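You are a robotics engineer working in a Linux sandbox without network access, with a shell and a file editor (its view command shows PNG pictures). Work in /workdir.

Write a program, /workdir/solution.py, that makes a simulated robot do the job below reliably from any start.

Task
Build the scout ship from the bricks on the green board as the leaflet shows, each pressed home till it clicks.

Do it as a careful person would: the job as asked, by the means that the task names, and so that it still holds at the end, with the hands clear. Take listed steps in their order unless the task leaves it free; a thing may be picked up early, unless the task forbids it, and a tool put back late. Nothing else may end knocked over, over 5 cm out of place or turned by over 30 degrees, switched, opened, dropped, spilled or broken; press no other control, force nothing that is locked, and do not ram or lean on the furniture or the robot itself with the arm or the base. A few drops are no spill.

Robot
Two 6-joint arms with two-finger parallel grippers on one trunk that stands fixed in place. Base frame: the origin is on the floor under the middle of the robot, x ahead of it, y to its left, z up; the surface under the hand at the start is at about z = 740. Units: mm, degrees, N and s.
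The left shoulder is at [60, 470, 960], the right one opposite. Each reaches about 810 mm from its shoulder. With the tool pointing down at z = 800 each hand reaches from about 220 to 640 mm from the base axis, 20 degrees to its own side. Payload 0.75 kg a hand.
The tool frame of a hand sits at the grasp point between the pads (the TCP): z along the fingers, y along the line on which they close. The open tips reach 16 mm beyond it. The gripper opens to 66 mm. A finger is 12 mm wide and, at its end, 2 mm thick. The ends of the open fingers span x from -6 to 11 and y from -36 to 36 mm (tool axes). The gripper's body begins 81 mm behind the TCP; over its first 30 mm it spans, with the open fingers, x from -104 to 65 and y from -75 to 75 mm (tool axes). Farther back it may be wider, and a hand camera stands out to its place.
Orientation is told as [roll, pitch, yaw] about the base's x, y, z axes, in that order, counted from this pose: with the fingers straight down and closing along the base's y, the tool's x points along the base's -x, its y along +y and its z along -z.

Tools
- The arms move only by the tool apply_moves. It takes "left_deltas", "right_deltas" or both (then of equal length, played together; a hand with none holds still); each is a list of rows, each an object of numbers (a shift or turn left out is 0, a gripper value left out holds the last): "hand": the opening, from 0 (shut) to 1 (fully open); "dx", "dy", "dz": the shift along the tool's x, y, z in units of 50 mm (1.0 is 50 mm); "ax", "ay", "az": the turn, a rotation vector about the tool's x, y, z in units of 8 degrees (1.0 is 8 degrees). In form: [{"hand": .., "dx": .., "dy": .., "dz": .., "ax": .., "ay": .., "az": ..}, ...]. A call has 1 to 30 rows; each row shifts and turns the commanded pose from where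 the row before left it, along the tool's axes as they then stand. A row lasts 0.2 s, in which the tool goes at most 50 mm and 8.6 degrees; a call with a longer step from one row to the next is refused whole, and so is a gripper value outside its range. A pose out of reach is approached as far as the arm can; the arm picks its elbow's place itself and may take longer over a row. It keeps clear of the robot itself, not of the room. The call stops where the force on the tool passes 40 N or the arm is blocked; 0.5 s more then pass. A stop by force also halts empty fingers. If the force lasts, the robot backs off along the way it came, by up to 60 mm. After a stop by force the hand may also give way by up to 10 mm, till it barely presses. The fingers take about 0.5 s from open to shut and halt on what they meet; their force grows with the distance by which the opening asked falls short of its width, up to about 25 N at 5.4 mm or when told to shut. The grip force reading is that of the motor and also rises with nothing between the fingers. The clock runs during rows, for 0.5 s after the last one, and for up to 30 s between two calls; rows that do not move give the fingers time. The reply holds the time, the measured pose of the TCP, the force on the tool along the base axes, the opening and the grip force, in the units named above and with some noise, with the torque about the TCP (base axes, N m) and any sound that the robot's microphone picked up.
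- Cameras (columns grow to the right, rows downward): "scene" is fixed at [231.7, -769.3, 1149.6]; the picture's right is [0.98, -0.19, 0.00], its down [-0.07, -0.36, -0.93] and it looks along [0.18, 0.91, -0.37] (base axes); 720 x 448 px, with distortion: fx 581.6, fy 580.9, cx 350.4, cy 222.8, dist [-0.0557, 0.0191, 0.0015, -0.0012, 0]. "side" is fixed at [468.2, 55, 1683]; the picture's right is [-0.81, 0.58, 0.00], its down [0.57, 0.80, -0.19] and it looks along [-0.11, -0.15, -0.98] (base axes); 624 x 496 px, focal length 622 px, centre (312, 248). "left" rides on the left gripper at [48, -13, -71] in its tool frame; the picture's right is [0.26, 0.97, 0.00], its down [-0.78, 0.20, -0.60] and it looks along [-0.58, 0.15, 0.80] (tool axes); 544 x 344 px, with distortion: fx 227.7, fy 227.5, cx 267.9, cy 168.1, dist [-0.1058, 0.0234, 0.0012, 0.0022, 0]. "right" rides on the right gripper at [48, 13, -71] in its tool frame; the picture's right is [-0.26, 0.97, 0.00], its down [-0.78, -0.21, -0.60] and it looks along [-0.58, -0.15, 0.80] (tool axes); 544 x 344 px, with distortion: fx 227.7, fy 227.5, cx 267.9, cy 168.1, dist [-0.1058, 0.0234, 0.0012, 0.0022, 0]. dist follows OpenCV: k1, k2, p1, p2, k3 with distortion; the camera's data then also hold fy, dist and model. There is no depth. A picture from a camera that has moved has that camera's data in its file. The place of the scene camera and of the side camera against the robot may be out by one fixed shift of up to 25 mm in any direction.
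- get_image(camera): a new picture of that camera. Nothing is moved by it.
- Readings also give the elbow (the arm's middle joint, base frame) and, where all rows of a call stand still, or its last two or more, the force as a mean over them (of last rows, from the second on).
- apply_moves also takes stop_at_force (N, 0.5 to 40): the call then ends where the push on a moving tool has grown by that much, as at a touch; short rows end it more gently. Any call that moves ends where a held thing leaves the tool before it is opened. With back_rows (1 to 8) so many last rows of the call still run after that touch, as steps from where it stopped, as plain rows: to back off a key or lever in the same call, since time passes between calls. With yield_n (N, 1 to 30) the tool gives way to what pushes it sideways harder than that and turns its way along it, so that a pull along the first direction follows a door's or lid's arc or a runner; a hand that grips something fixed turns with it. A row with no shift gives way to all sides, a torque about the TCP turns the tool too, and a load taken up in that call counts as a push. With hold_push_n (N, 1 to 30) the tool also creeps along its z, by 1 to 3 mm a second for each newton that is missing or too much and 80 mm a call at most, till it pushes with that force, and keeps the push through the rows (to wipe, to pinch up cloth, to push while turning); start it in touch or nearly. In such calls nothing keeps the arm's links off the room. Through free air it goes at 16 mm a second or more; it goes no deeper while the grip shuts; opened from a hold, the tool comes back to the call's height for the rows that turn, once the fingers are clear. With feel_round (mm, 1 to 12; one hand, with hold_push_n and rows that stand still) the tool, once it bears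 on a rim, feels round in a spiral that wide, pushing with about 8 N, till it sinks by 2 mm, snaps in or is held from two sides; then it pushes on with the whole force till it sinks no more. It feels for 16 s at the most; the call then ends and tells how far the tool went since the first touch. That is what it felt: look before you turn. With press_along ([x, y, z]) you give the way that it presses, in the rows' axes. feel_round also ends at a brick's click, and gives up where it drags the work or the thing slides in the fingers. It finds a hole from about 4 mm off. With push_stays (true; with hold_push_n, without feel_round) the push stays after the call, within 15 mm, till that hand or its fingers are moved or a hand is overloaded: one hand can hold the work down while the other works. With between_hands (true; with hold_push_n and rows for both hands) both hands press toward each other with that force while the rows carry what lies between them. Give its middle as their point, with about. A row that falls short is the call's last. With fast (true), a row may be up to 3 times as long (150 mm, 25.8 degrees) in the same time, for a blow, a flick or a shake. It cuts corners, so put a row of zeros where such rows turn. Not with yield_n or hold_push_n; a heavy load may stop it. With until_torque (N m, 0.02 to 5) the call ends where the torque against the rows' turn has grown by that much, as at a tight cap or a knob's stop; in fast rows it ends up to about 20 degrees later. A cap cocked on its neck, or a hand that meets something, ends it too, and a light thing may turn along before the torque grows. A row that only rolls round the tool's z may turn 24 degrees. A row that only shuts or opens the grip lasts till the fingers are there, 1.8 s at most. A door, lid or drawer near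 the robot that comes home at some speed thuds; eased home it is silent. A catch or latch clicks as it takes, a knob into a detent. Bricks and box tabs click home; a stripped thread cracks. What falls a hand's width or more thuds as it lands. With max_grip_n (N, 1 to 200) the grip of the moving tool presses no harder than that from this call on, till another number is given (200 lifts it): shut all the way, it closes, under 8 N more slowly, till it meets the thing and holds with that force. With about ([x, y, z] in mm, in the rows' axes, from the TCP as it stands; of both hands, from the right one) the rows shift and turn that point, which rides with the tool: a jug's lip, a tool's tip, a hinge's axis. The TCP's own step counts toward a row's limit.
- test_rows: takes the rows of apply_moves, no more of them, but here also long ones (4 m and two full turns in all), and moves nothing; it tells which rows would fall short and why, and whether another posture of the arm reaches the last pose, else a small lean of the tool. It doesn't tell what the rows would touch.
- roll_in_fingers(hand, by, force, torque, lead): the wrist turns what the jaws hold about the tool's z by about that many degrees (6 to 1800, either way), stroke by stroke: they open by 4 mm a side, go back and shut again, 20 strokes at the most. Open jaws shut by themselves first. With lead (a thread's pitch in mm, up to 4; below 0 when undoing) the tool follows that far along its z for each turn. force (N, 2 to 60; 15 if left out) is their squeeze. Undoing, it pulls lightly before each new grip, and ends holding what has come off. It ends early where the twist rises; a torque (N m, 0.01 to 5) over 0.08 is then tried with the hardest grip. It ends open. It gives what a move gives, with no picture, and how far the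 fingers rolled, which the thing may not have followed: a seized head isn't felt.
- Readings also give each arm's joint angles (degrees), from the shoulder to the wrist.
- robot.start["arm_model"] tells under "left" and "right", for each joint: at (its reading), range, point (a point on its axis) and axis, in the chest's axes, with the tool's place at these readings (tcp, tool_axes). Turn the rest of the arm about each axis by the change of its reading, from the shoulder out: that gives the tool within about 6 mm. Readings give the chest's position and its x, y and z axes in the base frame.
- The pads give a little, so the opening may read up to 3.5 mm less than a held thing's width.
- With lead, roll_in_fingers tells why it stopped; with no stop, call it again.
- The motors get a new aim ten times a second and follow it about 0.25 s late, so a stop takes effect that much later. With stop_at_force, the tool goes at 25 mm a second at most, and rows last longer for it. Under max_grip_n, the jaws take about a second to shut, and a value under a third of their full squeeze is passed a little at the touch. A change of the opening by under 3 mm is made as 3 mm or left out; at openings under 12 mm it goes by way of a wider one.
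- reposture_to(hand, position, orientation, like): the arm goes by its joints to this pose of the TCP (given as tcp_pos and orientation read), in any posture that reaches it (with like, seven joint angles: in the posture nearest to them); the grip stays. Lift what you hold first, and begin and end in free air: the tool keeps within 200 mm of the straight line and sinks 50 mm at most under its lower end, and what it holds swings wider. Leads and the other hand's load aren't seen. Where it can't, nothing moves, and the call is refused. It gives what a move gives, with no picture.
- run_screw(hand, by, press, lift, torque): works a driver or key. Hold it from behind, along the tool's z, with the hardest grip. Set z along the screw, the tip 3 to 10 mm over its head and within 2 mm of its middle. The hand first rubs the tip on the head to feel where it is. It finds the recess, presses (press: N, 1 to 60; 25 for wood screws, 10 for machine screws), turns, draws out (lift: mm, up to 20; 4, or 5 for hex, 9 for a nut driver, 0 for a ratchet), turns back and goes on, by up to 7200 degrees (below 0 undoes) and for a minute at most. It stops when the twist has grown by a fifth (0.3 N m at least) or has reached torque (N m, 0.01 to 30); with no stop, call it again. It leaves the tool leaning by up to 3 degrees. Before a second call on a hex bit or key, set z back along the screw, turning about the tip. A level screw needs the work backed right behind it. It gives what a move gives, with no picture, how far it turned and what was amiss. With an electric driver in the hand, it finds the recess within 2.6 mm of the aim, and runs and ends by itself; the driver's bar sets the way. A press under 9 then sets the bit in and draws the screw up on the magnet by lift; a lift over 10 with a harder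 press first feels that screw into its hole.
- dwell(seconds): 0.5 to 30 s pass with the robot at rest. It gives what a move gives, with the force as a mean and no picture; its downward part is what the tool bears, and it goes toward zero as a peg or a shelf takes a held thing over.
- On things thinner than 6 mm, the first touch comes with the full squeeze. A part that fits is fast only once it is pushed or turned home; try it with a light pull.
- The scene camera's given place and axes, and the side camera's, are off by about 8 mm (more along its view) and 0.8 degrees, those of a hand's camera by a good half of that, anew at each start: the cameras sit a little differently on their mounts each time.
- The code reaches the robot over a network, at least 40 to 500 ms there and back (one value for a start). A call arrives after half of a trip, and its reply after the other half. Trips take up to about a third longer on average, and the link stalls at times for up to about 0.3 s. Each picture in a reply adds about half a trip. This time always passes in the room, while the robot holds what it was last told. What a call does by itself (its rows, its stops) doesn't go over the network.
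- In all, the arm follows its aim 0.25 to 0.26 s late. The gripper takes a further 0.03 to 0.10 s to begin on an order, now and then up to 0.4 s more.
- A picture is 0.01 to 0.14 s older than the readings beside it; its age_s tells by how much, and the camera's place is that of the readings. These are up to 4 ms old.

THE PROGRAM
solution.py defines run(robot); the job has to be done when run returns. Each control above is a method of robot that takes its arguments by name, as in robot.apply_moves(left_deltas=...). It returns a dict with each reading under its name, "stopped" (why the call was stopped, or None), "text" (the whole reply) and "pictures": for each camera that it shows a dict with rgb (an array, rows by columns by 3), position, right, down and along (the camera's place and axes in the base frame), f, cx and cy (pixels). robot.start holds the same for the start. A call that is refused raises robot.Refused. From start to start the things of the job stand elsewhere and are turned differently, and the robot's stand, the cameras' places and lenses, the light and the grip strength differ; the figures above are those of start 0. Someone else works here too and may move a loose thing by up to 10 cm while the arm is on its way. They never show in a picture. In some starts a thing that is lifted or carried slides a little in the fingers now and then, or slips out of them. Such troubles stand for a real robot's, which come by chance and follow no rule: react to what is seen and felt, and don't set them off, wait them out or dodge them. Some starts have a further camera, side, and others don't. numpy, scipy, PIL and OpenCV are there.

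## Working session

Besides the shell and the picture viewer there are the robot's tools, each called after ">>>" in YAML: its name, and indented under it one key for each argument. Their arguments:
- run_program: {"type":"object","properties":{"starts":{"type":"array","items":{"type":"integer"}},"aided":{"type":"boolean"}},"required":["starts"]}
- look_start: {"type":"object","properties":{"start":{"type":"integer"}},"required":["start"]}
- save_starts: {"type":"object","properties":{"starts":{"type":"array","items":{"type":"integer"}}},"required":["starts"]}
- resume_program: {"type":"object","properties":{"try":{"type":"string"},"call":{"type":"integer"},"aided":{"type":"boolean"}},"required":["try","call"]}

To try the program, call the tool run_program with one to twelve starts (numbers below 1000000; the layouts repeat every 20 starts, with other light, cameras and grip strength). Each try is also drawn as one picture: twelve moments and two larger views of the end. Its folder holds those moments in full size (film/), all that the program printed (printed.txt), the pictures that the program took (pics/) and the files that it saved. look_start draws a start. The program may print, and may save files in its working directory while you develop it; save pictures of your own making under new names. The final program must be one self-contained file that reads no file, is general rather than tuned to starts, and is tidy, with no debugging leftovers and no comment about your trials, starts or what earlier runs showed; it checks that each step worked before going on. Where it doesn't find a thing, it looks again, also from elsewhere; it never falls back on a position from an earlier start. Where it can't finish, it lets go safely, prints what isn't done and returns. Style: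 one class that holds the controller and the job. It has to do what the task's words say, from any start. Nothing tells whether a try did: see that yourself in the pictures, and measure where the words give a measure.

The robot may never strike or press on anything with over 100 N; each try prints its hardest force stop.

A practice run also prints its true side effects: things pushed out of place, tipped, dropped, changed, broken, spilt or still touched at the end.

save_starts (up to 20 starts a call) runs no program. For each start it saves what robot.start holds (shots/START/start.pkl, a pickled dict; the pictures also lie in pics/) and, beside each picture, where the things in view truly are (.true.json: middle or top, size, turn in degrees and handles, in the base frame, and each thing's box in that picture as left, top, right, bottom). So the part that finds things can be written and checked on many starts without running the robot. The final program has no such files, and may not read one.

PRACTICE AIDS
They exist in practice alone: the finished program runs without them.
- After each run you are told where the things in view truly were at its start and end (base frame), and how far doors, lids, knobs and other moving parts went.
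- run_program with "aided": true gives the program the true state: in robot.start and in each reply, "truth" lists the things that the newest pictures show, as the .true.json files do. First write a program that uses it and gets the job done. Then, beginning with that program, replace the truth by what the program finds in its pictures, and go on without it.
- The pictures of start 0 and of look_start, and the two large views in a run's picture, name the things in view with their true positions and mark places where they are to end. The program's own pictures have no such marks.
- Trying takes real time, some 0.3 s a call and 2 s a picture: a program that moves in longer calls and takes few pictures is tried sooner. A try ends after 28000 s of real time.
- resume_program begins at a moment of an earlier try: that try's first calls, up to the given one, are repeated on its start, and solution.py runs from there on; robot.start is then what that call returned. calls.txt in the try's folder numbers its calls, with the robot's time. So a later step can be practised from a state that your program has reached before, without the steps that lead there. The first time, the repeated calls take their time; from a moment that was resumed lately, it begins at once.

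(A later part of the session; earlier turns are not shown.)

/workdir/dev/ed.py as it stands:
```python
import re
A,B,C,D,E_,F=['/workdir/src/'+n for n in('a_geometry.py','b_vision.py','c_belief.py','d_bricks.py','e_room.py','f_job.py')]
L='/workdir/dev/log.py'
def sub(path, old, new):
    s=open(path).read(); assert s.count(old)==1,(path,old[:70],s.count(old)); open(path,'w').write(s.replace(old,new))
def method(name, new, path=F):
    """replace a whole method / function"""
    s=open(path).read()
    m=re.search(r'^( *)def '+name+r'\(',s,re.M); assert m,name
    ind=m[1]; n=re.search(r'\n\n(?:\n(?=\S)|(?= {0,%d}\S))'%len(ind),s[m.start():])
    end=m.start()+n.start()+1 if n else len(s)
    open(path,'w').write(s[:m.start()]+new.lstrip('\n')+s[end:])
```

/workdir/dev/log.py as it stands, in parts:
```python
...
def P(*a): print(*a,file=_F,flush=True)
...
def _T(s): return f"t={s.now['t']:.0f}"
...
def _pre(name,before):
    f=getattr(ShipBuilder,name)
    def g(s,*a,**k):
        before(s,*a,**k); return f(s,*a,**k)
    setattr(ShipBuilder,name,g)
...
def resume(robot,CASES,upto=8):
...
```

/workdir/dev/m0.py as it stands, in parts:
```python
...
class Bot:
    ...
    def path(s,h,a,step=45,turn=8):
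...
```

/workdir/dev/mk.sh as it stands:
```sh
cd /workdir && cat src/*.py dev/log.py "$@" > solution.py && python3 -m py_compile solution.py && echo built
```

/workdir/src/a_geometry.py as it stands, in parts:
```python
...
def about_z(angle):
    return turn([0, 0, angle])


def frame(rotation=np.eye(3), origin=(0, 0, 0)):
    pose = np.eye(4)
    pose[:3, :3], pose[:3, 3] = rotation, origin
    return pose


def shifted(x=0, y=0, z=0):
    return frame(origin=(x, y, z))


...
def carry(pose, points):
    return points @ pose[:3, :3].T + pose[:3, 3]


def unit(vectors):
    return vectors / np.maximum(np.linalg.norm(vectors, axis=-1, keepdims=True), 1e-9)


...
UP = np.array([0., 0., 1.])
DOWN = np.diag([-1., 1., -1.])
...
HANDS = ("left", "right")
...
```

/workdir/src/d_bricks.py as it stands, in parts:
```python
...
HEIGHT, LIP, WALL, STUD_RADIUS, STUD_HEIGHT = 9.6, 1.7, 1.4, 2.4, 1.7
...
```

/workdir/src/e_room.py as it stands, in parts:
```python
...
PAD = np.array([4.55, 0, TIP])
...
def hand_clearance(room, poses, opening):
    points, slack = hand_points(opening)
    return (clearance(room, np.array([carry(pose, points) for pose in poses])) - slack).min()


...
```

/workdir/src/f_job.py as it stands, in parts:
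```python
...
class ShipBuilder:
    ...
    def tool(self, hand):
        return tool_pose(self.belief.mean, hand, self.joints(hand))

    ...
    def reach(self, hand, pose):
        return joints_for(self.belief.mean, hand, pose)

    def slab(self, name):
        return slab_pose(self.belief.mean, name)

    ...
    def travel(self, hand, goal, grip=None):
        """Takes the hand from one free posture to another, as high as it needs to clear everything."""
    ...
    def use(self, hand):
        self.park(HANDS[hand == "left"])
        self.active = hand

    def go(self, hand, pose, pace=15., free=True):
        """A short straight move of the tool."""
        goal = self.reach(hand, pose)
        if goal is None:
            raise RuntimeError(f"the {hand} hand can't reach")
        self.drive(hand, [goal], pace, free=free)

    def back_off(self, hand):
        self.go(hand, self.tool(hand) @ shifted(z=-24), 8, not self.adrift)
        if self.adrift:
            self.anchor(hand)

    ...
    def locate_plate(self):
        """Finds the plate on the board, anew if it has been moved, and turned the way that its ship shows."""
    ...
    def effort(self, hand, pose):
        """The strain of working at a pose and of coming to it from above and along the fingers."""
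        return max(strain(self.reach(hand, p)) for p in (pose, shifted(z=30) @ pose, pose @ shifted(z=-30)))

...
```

```bash
cd /workdir && cat > dev/x11.py <<'E'
def run(robot):
    resume(robot,{317:('053_start135',243),435:('053_start135',345),632:('053_start135',503)},upto=5)
E
cat >> dev/log.py <<'E'
_pre('drag_plate',lambda s,w:P('DRAG',_T(s),w))
E
sh dev/mk.sh dev/x11.py
```

```text
built
```

>>> resume_program:
  try: "053_start135"
  call: 503

```text
start 135: the program ran to its end; ended at 866 s after 157 calls; force stops 2, the hardest at 46 N; side effects: none; picture: runs/054_start135/film.png
truly, at the start (base frame, mm): grey base plate middle [407.0, -71.0, 750.0], turned -38.0 degrees; white two-by-four brick middle [462.0, -176.0, 754.0], turned 31.0 degrees; yellow two-by-two brick middle [412.0, 188.0, 746.0], turned 35.0 degrees; orange two-by-two sloped brick middle [509.0, -59.0, 754.0], turned 88.0 degrees; blue two-by-two sloped brick middle [463.0, 90.0, 754.0], turned -83.0 degrees; blue two-by-two sloped brick middle [519.0, -107.0, 754.0], turned -101.0 degrees; white two-by-three brick middle [474.0, 32.0, 754.0], turned -151.0 degrees; black two-by-two sloped brick middle [422.0, 50.0, 754.0], turned 11.0 degrees; red two-by-two sloped brick middle [512.0, -143.0, 754.0], turned -92.0 degrees; purple two-by-two brick middle [406.0, 90.0, 754.0], turned -86.0 degrees; building board middle [480.0, -60.0, 744.0], turned -90.0 degrees
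truly, at the end (base frame, mm): grey base plate middle [453.0, 34.0, 750.0], turned -34.0 degrees; white two-by-four brick middle [439.0, 43.0, 757.0], turned -34.0 degrees; yellow two-by-two brick middle [459.0, 30.0, 757.0], turned 146.0 degrees; orange two-by-two sloped brick middle [431.0, -80.0, 754.0], turned -41.0 degrees; blue two-by-two sloped brick middle [473.0, 95.0, 754.0], turned -83.0 degrees; blue two-by-two sloped brick middle [526.0, -103.0, 754.0], turned -101.0 degrees; white two-by-three brick middle [505.0, 52.0, 754.0], turned -124.0 degrees; black two-by-two sloped brick middle [457.0, 80.0, 754.0], turned 56.0 degrees; red two-by-two sloped brick middle [518.0, -139.0, 754.0], turned -93.0 degrees; building board middle [488.0, -55.0, 744.0], turned -91.0 degrees; purple two-by-two brick middle [417.0, 96.0, 754.0], turned -87.0 degrees; scout ship leaflet middle [752.0, -13.0, 873.0], turned -96.0 degrees
orange brick: the right hand can't reach
orange brick: the right hand can't reach
orange brick: the right hand can't reach
orange brick: the right hand can't reach
orange brick: the right hand can't reach
orange brick: the right hand can't reach
orange brick: the right hand can't reach
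orange brick: the right hand can't reach
orange brick: the right hand can't reach
orange brick: the right hand can't reach
EXC
```

>>> resume_program:
  try: "053_start135"
  call: 345

```text
start 135: the program ran to its end; ended at 697 s after 200 calls; force stops 0; side effects: none; picture: runs/055_start135/film.png
truly, at the start (base frame, mm): grey base plate middle [407.0, -71.0, 750.0], turned -38.0 degrees; white two-by-four brick middle [462.0, -176.0, 754.0], turned 31.0 degrees; yellow two-by-two brick middle [412.0, 188.0, 746.0], turned 35.0 degrees; orange two-by-two sloped brick middle [509.0, -59.0, 754.0], turned 88.0 degrees; blue two-by-two sloped brick middle [463.0, 90.0, 754.0], turned -83.0 degrees; blue two-by-two sloped brick middle [519.0, -107.0, 754.0], turned -101.0 degrees; white two-by-three brick middle [474.0, 32.0, 754.0], turned -151.0 degrees; black two-by-two sloped brick middle [422.0, 50.0, 754.0], turned 11.0 degrees; red two-by-two sloped brick middle [512.0, -143.0, 754.0], turned -92.0 degrees; purple two-by-two brick middle [406.0, 90.0, 754.0], turned -86.0 degrees; building board middle [480.0, -60.0, 744.0], turned -90.0 degrees
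truly, at the end (base frame, mm): grey base plate middle [407.0, -41.0, 750.0], turned -35.0 degrees; white two-by-four brick middle [394.0, -32.0, 757.0], turned -35.0 degrees; yellow two-by-two brick middle [414.0, -46.0, 757.0], turned 145.0 degrees; orange two-by-two sloped brick middle [427.0, -55.0, 757.0], turned -35.0 degrees; blue two-by-two sloped brick middle [385.0, -45.0, 757.0], turned -125.0 degrees; blue two-by-two sloped brick middle [403.0, -19.0, 757.0], turned 55.0 degrees; white two-by-three brick middle [474.0, 32.0, 754.0], turned -151.0 degrees; black two-by-two sloped brick middle [422.0, 50.0, 754.0], turned 11.0 degrees; red two-by-two sloped brick middle [512.0, -143.0, 754.0], turned -93.0 degrees; building board middle [480.0, -60.0, 744.0], turned -90.0 degrees; purple two-by-two brick middle [406.0, 91.0, 754.0], turned -86.0 degrees; scout ship leaflet middle [752.0, -13.0, 873.0], turned -96.0 degrees
the plate has got too near the board's rim
blue brick: the right hand was stopped on its way
done 5
```

```bash
cd /workdir && cut -c1-150 runs/054_start135/o.txt | grep -v "^      t=\|^      seen\|  grip\|close goal\|\^\^" | head -90; grep -n "^S\|^C" runs/054_start135/m.txt | sed -n 1,60p | cut -c1-200 | tail -45
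```

```text
  SNAP add 503
===== orange [24.  0.  0.] t=632
  SNAP set_down 503
SET_DOWN t=632
  view 300 t=634 r {'b': (48, 48), 'p': (0, 0)} [482.89 -58.42 -89.85 371.17  -8.86 -36.25] 7
LET_GO t=638
    fingers 25 24.8 z 752.49
DRAG t=640 [43.59  0.11  0.  ]
    t=663 ['right hand out of reach, approached as far as the arm can: row 8 (row 8: joint 2 at its end (1 is at the shoulder); short by 3.0 mm and 0.
PRINT orange brick: the right hand can't reach
RECOVER t=663
DRAG t=665 [43.59  0.11  0.  ]
    t=688 ['right hand out of reach, approached as far as the arm can: row 8 (row 8: joint 2 at its end (1 is at the shoulder); short by 4.0 mm and 0.
PRINT orange brick: the right hand can't reach
RECOVER t=688
DRAG t=690 [43.59  0.11  0.  ]
PRINT orange brick: the right hand can't reach
RECOVER t=712
DRAG t=714 [43.59  0.11  0.  ]
    t=735 ['right hand out of reach, approached as far as the arm can: row 7 (row 7: joint 2 at its end (1 is at the shoulder); short by 4.0 mm and 0.
PRINT orange brick: the right hand can't reach
RECOVER t=735
DRAG t=737 [43.59  0.11  0.  ]
PRINT orange brick: the right hand can't reach
RECOVER t=757
DRAG t=759 [43.59  0.11  0.  ]
PRINT orange brick: the right hand can't reach
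RECOVER t=778
DRAG t=780 [43.59  0.11  0.  ]
    t=800 ['right hand out of reach, approached as far as the arm can: row 7 (row 7: joint 2 at its end (1 is at the shoulder); short by 4.0 mm and 0.
PRINT orange brick: the right hand can't reach
RECOVER t=800
DRAG t=802 [43.59  0.11  0.  ]
    t=822 ['right hand out of reach, approached as far as the arm can: row 5 (row 5: joint 2 at its end (1 is at the shoulder); short by 4.0 mm and 0.
PRINT orange brick: the right hand can't reach
RECOVER t=822
DRAG t=824 [43.59  0.11  0.  ]
PRINT orange brick: the right hand can't reach
RECOVER t=843
DRAG t=845 [43.59  0.11  0.  ]
    t=864 ['right hand out of reach, approached as far as the arm can: row 5 (row 5: joint 2 at its end (1 is at the shoulder); short by 4.0 mm and 0.
PRINT orange brick: the right hand can't reach
RECOVER t=864
Traceback (most recent call last):
  File "solution.py", line 2267, in g
    try: return f(s,*a)
  File "solution.py", line 2212, in g
    before(s,*a,**k); return f(s,*a,**k)
  File "solution.py", line 2212, in g
    before(s,*a,**k); return f(s,*a,**k)
  File "solution.py", line 2130, in add
    raise RuntimeError(f"the {part.colour} brick could not be built in")
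RuntimeError: the orange brick could not be built in

Traceback (most recent call last):
  File "solution.py", line 2289, in resume
    s.add(a[0])
  File "solution.py", line 2267, in g
    try: return f(s,*a)
  File "solution.py", line 2212, in g
    before(s,*a,**k); return f(s,*a,**k)
  File "solution.py", line 2212, in g
    before(s,*a,**k); return f(s,*a,**k)
  File "solution.py", line 2130, in add
    raise RuntimeError(f"the {part.colour} brick could not be built in")
RuntimeError: the orange brick could not be built in

PRINT EXC
24:C r 648.4 51.597 63.57 40.705 -1.94 75.452 110.408 52.567 62.833 42.335 -1.576 74.754 110.473 51.666 63.784 41.693 -1.579 75.076 110.479 -7.2 -4.3 7.7 3
25:S r 650.1 51.293 64.513 38.802 -1.941 76.411 110.1 52.504 64.481 39.016 -1.613 77.161 109.573 52.256 62.997 40.838 -1.94 75.387 110.342 -8.3 -7.1 9.5 5
26:C r 650.1 51.293 64.513 38.802 -1.941 76.411 110.1 52.504 64.481 39.016 -1.613 77.161 109.573 51.362 64.727 39.791 -1.577 76.035 110.171 -8.3 -7.1 9.5 3
27:S r 651.9 50.991 65.53 36.749 -1.903 76.319 110.094 52.335 65.198 37.552 -1.636 76.65 109.792 52.194 64.478 37.815 -1.934 76.396 109.851 -5.6 -3.1 8.6 6
28:C r 651.9 50.991 65.53 36.749 -1.903 76.319 110.094 52.335 65.198 37.552 -1.636 76.65 109.792 51.061 65.744 37.738 -1.575 77.069 109.865 -5.6 -3.1 8.6 3
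29:S r 653.8 50.692 66.641 34.507 -1.841 78.576 109.491 52.197 65.958 36.013 -1.264 77.825 109.355 52.003 65.26 36.221 -1.893 77.285 109.683 -6.7 -4.3 8.9 6
30:C r 653.8 50.692 66.641 34.507 -1.841 78.576 109.491 52.197 65.958 36.013 -1.264 77.825 109.355 50.762 66.855 35.496 -1.574 78.199 109.562 -6.7 -4.3 8.9 3
31:S r 655.8 50.396 67.875 32.017 -1.721 79.831 109.397 52.141 67.742 32.436 -1.247 80.249 109.256 51.879 66.048 34.595 -1.457 78.435 109.478 -8.5 -6.1 9.8 7
32:C r 655.8 50.396 67.875 32.017 -1.721 79.831 109.397 52.141 67.742 32.436 -1.247 80.249 109.256 50.466 68.089 33.005 -1.572 79.454 109.261 -8.5 -6.1 9.8 3
33:S r 658.1 50.103 69.282 29.178 -1.719 81.262 108.891 51.993 69.299 29.295 -1.15 81.787 108.561 51.825 67.747 31.164 -1.436 80.705 109.149 -7.2 -4.2 10.0 8
34:C r 658.1 50.103 69.282 29.178 -1.719 81.262 108.891 51.993 69.299 29.295 -1.15 81.787 108.561 50.172 69.496 30.166 -1.57 80.886 108.962 -7.2 -4.2 10.0 3
35:S r 660.6 49.811 70.959 25.793 -1.717 82.969 108.994 51.946 69.552 28.784 -1.246 81.763 108.723 51.688 69.293 28.027 -1.346 82.253 108.902 -4.8 1.0 12.1 9
36:C r 660.6 49.811 70.959 25.793 -1.717 82.969 108.994 51.946 69.552 28.784 -1.246 81.763 108.723 49.881 71.173 26.781 -1.569 82.592 108.664 -4.8 1.0 12.1 3
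37:S r 662.9 49.523 73.16 21.349 -1.716 85.21 108.297 51.884 70.343 27.169 -1.244 82.577 108.243 51.615 69.763 27.079 -1.43 82.481 108.612 -7.3 -4.4 7.1 9
38:C r 662.9 49.523 73.16 21.349 -1.716 85.21 108.297 51.884 70.343 27.169 -1.244 82.577 108.243 49.593 73.375 22.337 -1.567 84.834 108.367 -7.3 -4.4 7.1 3
39:S r 664.1 51.964 66.45 22.621 -1.233 89.291 108.179 52.412 66.68 27.559 -1.146 86.767 108.194 51.964 69.229 26.431 -1.243 82.703 108.322 0.2 0.6 -2.2 2
41:S r 666.1 52.824 56.433 45.579 -1.729 75.918 111.632 52.781 59.047 44.889 -1.801 76.531 111.505 52.824 56.433 45.579 -1.729 75.918 111.632 4.0 5.5 -0.8 1
43:S r 667.6 52.449 59.609 46.513 -1.343 73.573 111.539 52.556 59.836 46.733 -1.473 73.662 111.57 52.59 58.847 45.229 -1.507 75.552 111.609 0.6 -0.1 0.7 4
45:S r 669.2 52.487 60.876 46.517 -1.453 72.262 111.305 52.518 60.653 46.727 -1.441 72.943 111.542 52.457 59.717 46.514 -1.365 73.164 111.428 -3.6 -4.1 10.1 5
46:C r 669.2 52.487 60.876 46.517 -1.453 72.262 111.305 52.518 60.653 46.727 -1.441 72.943 111.542 52.594 61.285 46.737 -1.584 72.535 111.417 -3.6 -4.1 10.1 3
47:S r 670.4 52.145 61.663 44.535 -1.664 73.562 110.99 52.531 61.268 45.49 -1.461 73.779 111.146 52.302 60.717 45.587 -1.571 73.301 111.284 -6.9 -8.6 11.2 3
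48:C r 670.4 52.145 61.663 44.535 -1.664 73.562 110.99 52.531 61.268 45.49 -1.461 73.779 111.146 52.282 62.071 45.149 -1.582 73.335 111.102 -6.9 -8.6 11.2 3
49:S r 671.9 51.836 62.493 42.859 -1.784 74.406 110.677 52.51 62.349 43.29 -1.492 74.798 110.906 52.255 61.267 44.371 -1.694 74.106 110.945 -7.1 -9.8 10.8 4
50:C r 671.9 51.836 62.493 42.859 -1.784 74.406 110.677 52.51 62.349 43.29 -1.492 74.798 110.906 51.973 62.902 43.473 -1.58 74.179 110.789 -7.1 -9.8 10.8 3
51:S r 673.3 51.529 63.375 41.079 -1.87 75.303 110.367 52.497 62.737 42.529 -1.529 75.067 110.493 52.162 62.299 42.276 -1.806 75.094 110.688 -8.4 -8.4 9.7 4
52:C r 673.3 51.529 63.375 41.079 -1.87 75.303 110.367 52.497 62.737 42.529 -1.529 75.067 110.493 51.666 63.784 41.693 -1.579 75.076 110.479 -8.4 -8.4 9.7 3
53:S r 675.0 51.225 64.318 39.176 -1.918 76.262 110.059 52.464 64.003 39.981 -1.752 76.309 109.979 52.133 62.726 41.367 -1.88 75.487 110.317 -8.4 -7.8 9.3 5
54:C r 675.0 51.225 64.318 39.176 -1.918 76.262 110.059 52.464 64.003 39.981 -1.752 76.309 109.979 51.362 64.727 39.791 -1.577 76.035 110.171 -8.4 -7.8 9.3 3
55:S r 676.8 50.924 65.336 37.123 -1.742 77.296 109.945 52.266 64.851 38.265 -1.354 77.351 109.668 52.093 63.885 38.992 -1.889 76.663 110.04 -9.1 -7.2 8.9 6
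56:C r 676.8 50.924 65.336 37.123 -1.742 77.296 109.945 52.266 64.851 38.265 -1.354 77.351 109.668 51.061 65.744 37.738 -1.575 77.069 109.865 -9.1 -7.2 8.9 3
57:S r 678.7 50.625 66.447 34.881 -1.656 78.426 109.839 52.096 66.682 34.575 -1.276 79.4 109.64 51.878 64.776 37.189 -1.473 77.72 109.928 -5.5 -3.4 8.1 6
58:C r 678.7 50.625 66.447 34.881 -1.656 78.426 109.839 52.096 66.682 34.575 -1.276 79.4 109.64 50.762 66.855 35.496 -1.574 78.199 109.562 -5.5 -3.4 8.1 3
59:S r 680.7 50.329 67.68 32.391 -1.654 78.481 109.149 51.832 67.28 33.405 -1.04 78.503 109.126 51.726 66.474 33.736 -1.4 78.434 109.474 -2.8 1.0 13.7 7
60:C r 680.7 50.329 67.68 32.391 -1.654 78.481 109.149 51.832 67.28 33.405 -1.04 78.503 109.126 50.466 68.089 33.005 -1.572 79.454 109.261 -2.8 1.0 13.7 3
61:S r 682.8 50.035 69.087 29.552 -1.652 81.113 108.985 51.84 68.287 31.334 -1.061 80.104 109.015 51.458 67.188 32.328 -1.198 79.07 109.126 -2.5 3.4 8.2 7
62:C r 682.8 50.035 69.087 29.552 -1.652 81.113 108.985 51.84 68.287 31.334 -1.061 80.104 109.015 50.172 69.496 30.166 -1.57 80.886 108.962 -2.5 3.4 8.2 3
63:S r 685.3 49.744 70.764 26.167 -1.651 82.819 108.553 51.769 69.68 28.543 -1.022 81.904 108.513 51.458 68.239 30.15 -1.207 80.642 108.859 -7.5 -2.6 8.9 8
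64:C r 685.3 49.744 70.764 26.167 -1.651 82.819 108.553 51.769 69.68 28.543 -1.022 81.904 108.513 49.881 71.173 26.781 -1.569 82.592 108.664 -7.5 -2.6 8.9 3
65:S r 687.6 49.455 72.966 21.723 -1.649 85.061 108.407 51.709 70.081 27.732 -0.893 82.377 108.528 51.39 69.682 27.239 -1.165 82.456 108.537 -5.4 -0.5 7.2 9
66:C r 687.6 49.455 72.966 21.723 -1.649 85.061 108.407 51.709 70.081 27.732 -0.893 82.377 108.528 49.593 73.375 22.337 -1.567 84.834 108.367 -5.4 -0.5 7.2 3
67:S r 688.8 51.722 65.893 23.715 -0.818 88.885 108.465 52.331 64.537 31.97 -0.699 84.569 108.511 51.722 68.772 27.368 -0.826 82.354 108.566 0.1 1.6 -1.2 2
69:S r 690.8 52.757 56.239 45.953 -1.662 75.769 111.591 52.58 58.991 45.13 -1.287 76.252 111.189 52.757 56.239 45.953 -1.662 75.769 111.591 3.8 4.8 -1.6 1
71:S r 692.3 52.771 59.437 46.862 -1.782 73.535 111.686 52.713 59.926 47.095 -1.692 73.502 111.5 52.76 58.633 45.758 -1.56 75.305 111.519 1.5 0.7 1.0 4
73:S r 693.7 52.652 60.686 46.398 -1.673 72.256 111.603 52.758 60.532 46.959 -1.832 72.978 111.598 52.741 59.667 46.667 -1.755 72.981 111.665 -5.1 -7.1 9.3 4
74:C r 693.7 52.652 60.686 46.398 -1.673 72.256 111.603 52.758 60.532 46.959 -1.832 72.978 111.598 52.594 61.285 46.737 -1.584 72.535 111.417 -5.1 -7.1 9.3 3
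```

View /workdir/runs/054_start135/film.png

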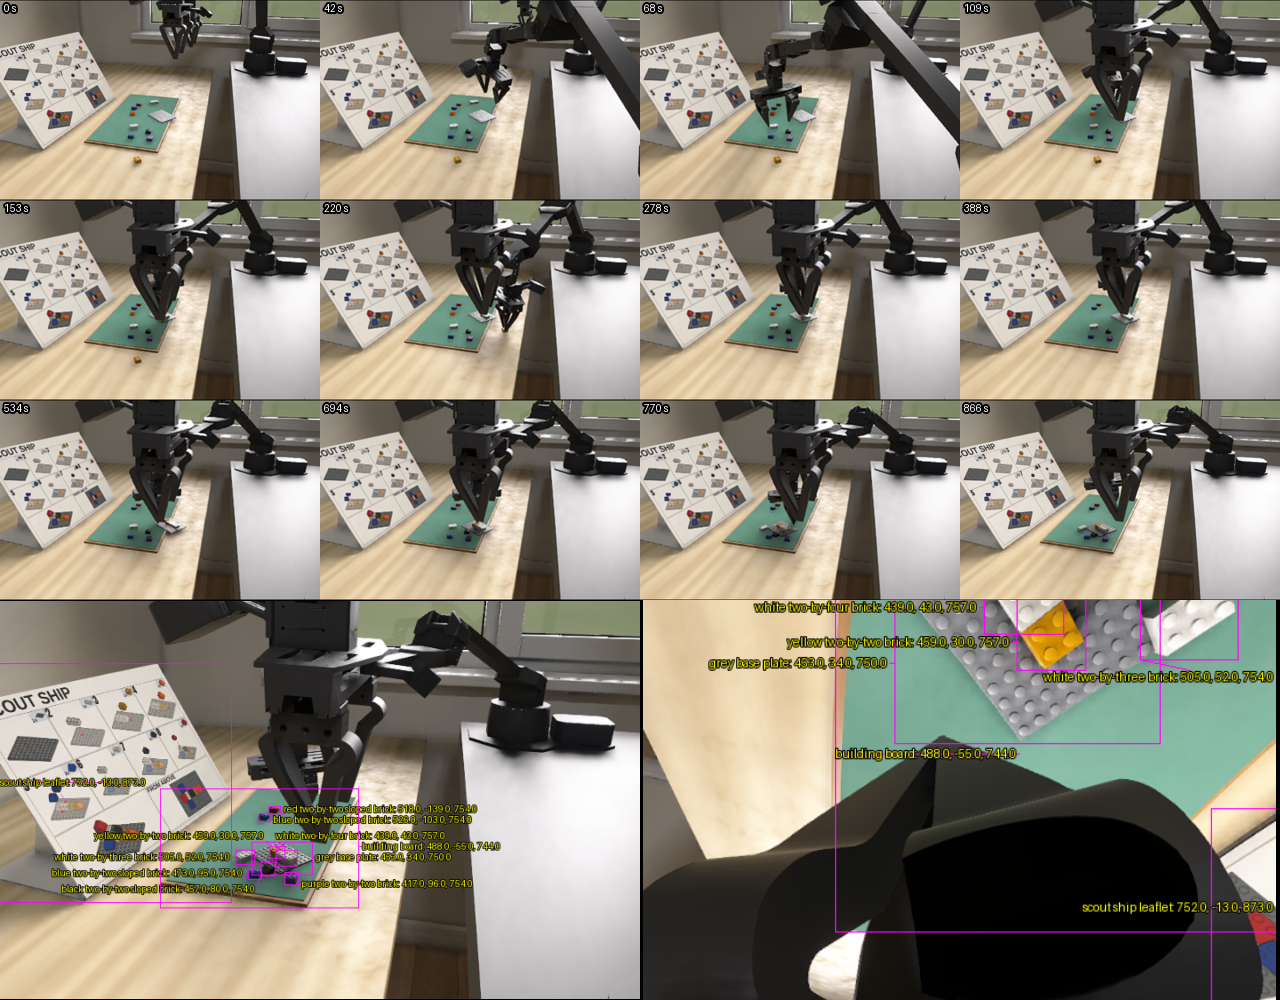

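```bash
cd /workdir && cat > /tmp/e2.py <<'E'
import sys; sys.path.insert(0,'dev')
from ed import *
method('drag_plate','''
    def drag_plate(self, way):
        """Drags the plate this way with the shut fingertips on its studs, and finds it again."""
        plate, room, options = self.slab("plate"), self.room(), []
        along, pulls = unit(way), np.arange(0, np.linalg.norm(way) + 30, 4)
        for hand, x, y, heading in product(HANDS, range(-32, 33, 8), (-24, 24), range(0, 360, 30)):
            point, axes = carry(plate, np.array([x, y, STUD_HEIGHT])), about_z(heading) @ DOWN
            pose = frame(axes, point - axes @ PAD)
            cost = self.effort(hand, pose) - (point - plate[:3, 3]) @ along
            if cost < np.inf and hand_clearance(room, [shifted(z=4) @ pose], 0) > 3:
                options.append((cost + min(self.effort(hand, shifted(*pulls[-1] * along) @ pose), 200), hand, pose))
        _, hand, pose = min(options, key=lambda option: option[0])
        self.use(hand)
        self.travel(hand, self.reach(hand, shifted(z=25) @ pose), 0)
        self.plate_lost = True
        self.go(hand, shifted(z=6) @ pose, 5)
        for pull in pulls:
            self.go(hand, shifted(*pull * along - 7 * UP) @ pose, 3, False)
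            gone = (self.tool(hand) - pose)[:3, 3] * [1, 1, 0]
            if gone @ along > np.linalg.norm(way):
                break
        self.go(hand, shifted(*gone - 4 * UP) @ pose, 5, False)
        self.back_off(hand)
        self.locate_plate()
''')
E
python3 /tmp/e2.py && sh dev/mk.sh dev/x11.py; cut -c1-150 runs/055_start135/o.txt | grep -v "^      t=\|^      seen\|  grip\|close goal\|\^\^\|fingers" | head -40
```

```text
built
  SNAP build_in 345
HOVER t=435
  view 300 t=436 r {'b': (36, 42), 'p': (60, 60)} [483.07 -59.27 -89.89 385.34 -49.05 -35.42] 8
PRINT the plate has got too near the board's rim
RECOVER t=436
  SNAP add 349
===== orange [24.  0.  0.] t=439
  SNAP set_down 349
SET_DOWN t=439
  view 301 t=440 r {'b': (49, 49), 'p': (13, 13)} [483.02 -59.31 -89.9  385.46 -49.28 -35.32] 8
LET_GO t=444
DRAG t=446 [29.54  0.05  0.  ]
LOCATE_PLATE t=474
  view 302 t=476 r {'b': (107, 110)} [483.05 -59.22 -89.9  385.51 -49.26 -35.32] 9
  view 303 t=480 r {'b': (138, 138)} [483.12 -59.13 -89.91 385.55 -49.21 -35.32] 9
  view 304 t=481 r {'b': (94, 100), 'p': (134, 136)} [483.13 -59.15 -89.91 410.57 -39.64 -35.11] 9
  showing 304 1.0
  view 305 t=483 r {'b': (95, 101), 'p': (82, 82)} [483.19 -59.11 -89.91 410.51 -39.83 -35.11] 8
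  view 306 t=487 r {'b': (69, 70), 'p': (64, 64)} [483.26 -59.06 -89.9  410.63 -39.67 -35.14] 8
  fit orange [ 450.49 -105.87  752.95] (85, True, 0, -40, 'slope', 999)
TAKE t=487 orange right cost 1 open 30 tooltilt 0 q [43. 50. 68. -2. 63. 81.] want [ -5.35   0.   -20.6    0.     0.     0.  ]
  view 307 t=490 r {'b': (56, 56), 'p': (23, 23)} [483.29 -59.05 -89.9  410.74 -39.66 -35.08] 8
  view 308 t=501 r {'b': (46, 47), 'p': (23, 23)} [483.3  -59.03 -89.9  410.65 -39.64 -35.13] 7
  lifted True
  held [ -5.38   0.   -20.89   0.    -0.53  -0.  ] 14.8
  SNAP build_in 395
HOVER t=501
  view 309 t=502 r {'b': (48, 52), 'p': (59, 59)} [483.26 -59.06 -89.9  410.61 -39.76 -35.18] 7
  view 310 t=504 r {'b': (47, 49), 'p': (53, 53)} [483.32 -59.06 -89.89 410.93 -39.54 -35.15] 7
LAND t=506
  landed [2.93 1.7  1.7 ] inhand [ 0.29 -0.44] [0.9, 0.3, 4.6]
  slid t=514 [0 0] [ 0.24 -0.31  0.79] [-0.7, -1.0, 4.2]
    t=517 ['heard: click']
  pushed t=518 1.7 [ 0.09 -0.18 -0.9   0.21  0.19 -0.13] clicks 3
LET_GO t=518
  view 311 t=521 r {'b': (55, 58), 'p': (66, 66)} [483.3  -59.08 -89.9  410.36 -39.53 -34.84] 7
  showing 311 0.96
  SNAP add 415
===== blue [-16.  16.   0.] t=521
  view 312 t=523 r {'b': (50, 50), 'p': (0, 0)} [483.31 -59.13 -89.89 410.36 -39.49 -34.85] 7
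```

>>> resume_program:
  try: "053_start135"
  call: 503

```text
start 135: the program ran to its end; ended at 980 s after 253 calls; force stops 0; side effects: none; picture: runs/056_start135/film.png
truly, at the start (base frame, mm): grey base plate middle [407.0, -71.0, 750.0], turned -38.0 degrees; white two-by-four brick middle [462.0, -176.0, 754.0], turned 31.0 degrees; yellow two-by-two brick middle [412.0, 188.0, 746.0], turned 35.0 degrees; orange two-by-two sloped brick middle [509.0, -59.0, 754.0], turned 88.0 degrees; blue two-by-two sloped brick middle [463.0, 90.0, 754.0], turned -83.0 degrees; blue two-by-two sloped brick middle [519.0, -107.0, 754.0], turned -101.0 degrees; white two-by-three brick middle [474.0, 32.0, 754.0], turned -151.0 degrees; black two-by-two sloped brick middle [422.0, 50.0, 754.0], turned 11.0 degrees; red two-by-two sloped brick middle [512.0, -143.0, 754.0], turned -92.0 degrees; purple two-by-two brick middle [406.0, 90.0, 754.0], turned -86.0 degrees; building board middle [480.0, -60.0, 744.0], turned -90.0 degrees
truly, at the end (base frame, mm): grey base plate middle [421.0, 13.0, 750.0], turned -36.0 degrees; white two-by-four brick middle [408.0, 22.0, 757.0], turned -36.0 degrees; yellow two-by-two brick middle [427.0, 8.0, 757.0], turned 144.0 degrees; orange two-by-two sloped brick middle [440.0, -1.0, 757.0], turned -36.0 degrees; blue two-by-two sloped brick middle [417.0, 35.0, 757.0], turned 54.0 degrees; blue two-by-two sloped brick middle [399.0, 9.0, 757.0], turned -126.0 degrees; white two-by-three brick middle [477.0, 34.0, 754.0], turned -151.0 degrees; black two-by-two sloped brick middle [430.0, 59.0, 754.0], turned 25.0 degrees; red two-by-two sloped brick middle [514.0, -141.0, 754.0], turned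 -93.0 degrees; purple two-by-two brick middle [409.0, 93.0, 754.0], turned -86.0 degrees; building board middle [483.0, -58.0, 744.0], turned -90.0 degrees; scout ship leaflet middle [752.0, -13.0, 873.0], turned -96.0 degrees
orange brick: the right hand was stopped on its way
done 5
```

```bash
cd /workdir && grep -n "stopped" runs/056_start135/o.txt runs/055_start135/o.txt runs/053_start133/o.txt runs/053_start134/o.txt runs/053_start139/o.txt | cut -c1-190; awk 'length>120{print FILENAME": "FNR}' src/*.py; sh dev/mk.sh
```

```text
runs/056_start135/o.txt:29:    t=706 ['stopped in row 3 (right hand): the held thing left the tool; the commanded pose is now the measured one']
runs/056_start135/o.txt:30:PRINT orange brick: the right hand was stopped on its way
runs/055_start135/o.txt:142:    t=628 ['stopped in row 3 (right hand): the held thing left the tool; the commanded pose is now the measured one']
runs/055_start135/o.txt:143:PRINT blue brick: the right hand was stopped on its way
runs/053_start133/o.txt:39:    t=118 ['stopped in row 5 (left hand): the held thing left the tool; the commanded pose is now the measured one']
runs/053_start133/o.txt:40:PRINT white brick: the left hand was stopped on its way
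runs/053_start134/o.txt:35:    t=96 ['stopped in row 7 (right hand): the held thing left the tool; the commanded pose is now the measured one']
runs/053_start134/o.txt:36:PRINT white brick: the right hand was stopped on its way
runs/053_start139/o.txt:432:    t=636 ['stopped in row 3 (right hand): the force on the tool passed its limit at 41 N (the readings are from after the stop); the commanded pose is now the me
runs/053_start139/o.txt:680:    t=942 ['heard: pop', 'stopped in row 3 (right hand): the held thing left the tool; the commanded pose is now the measured one']
runs/053_start139/o.txt:681:PRINT black brick: the right hand was stopped on its way
built
```

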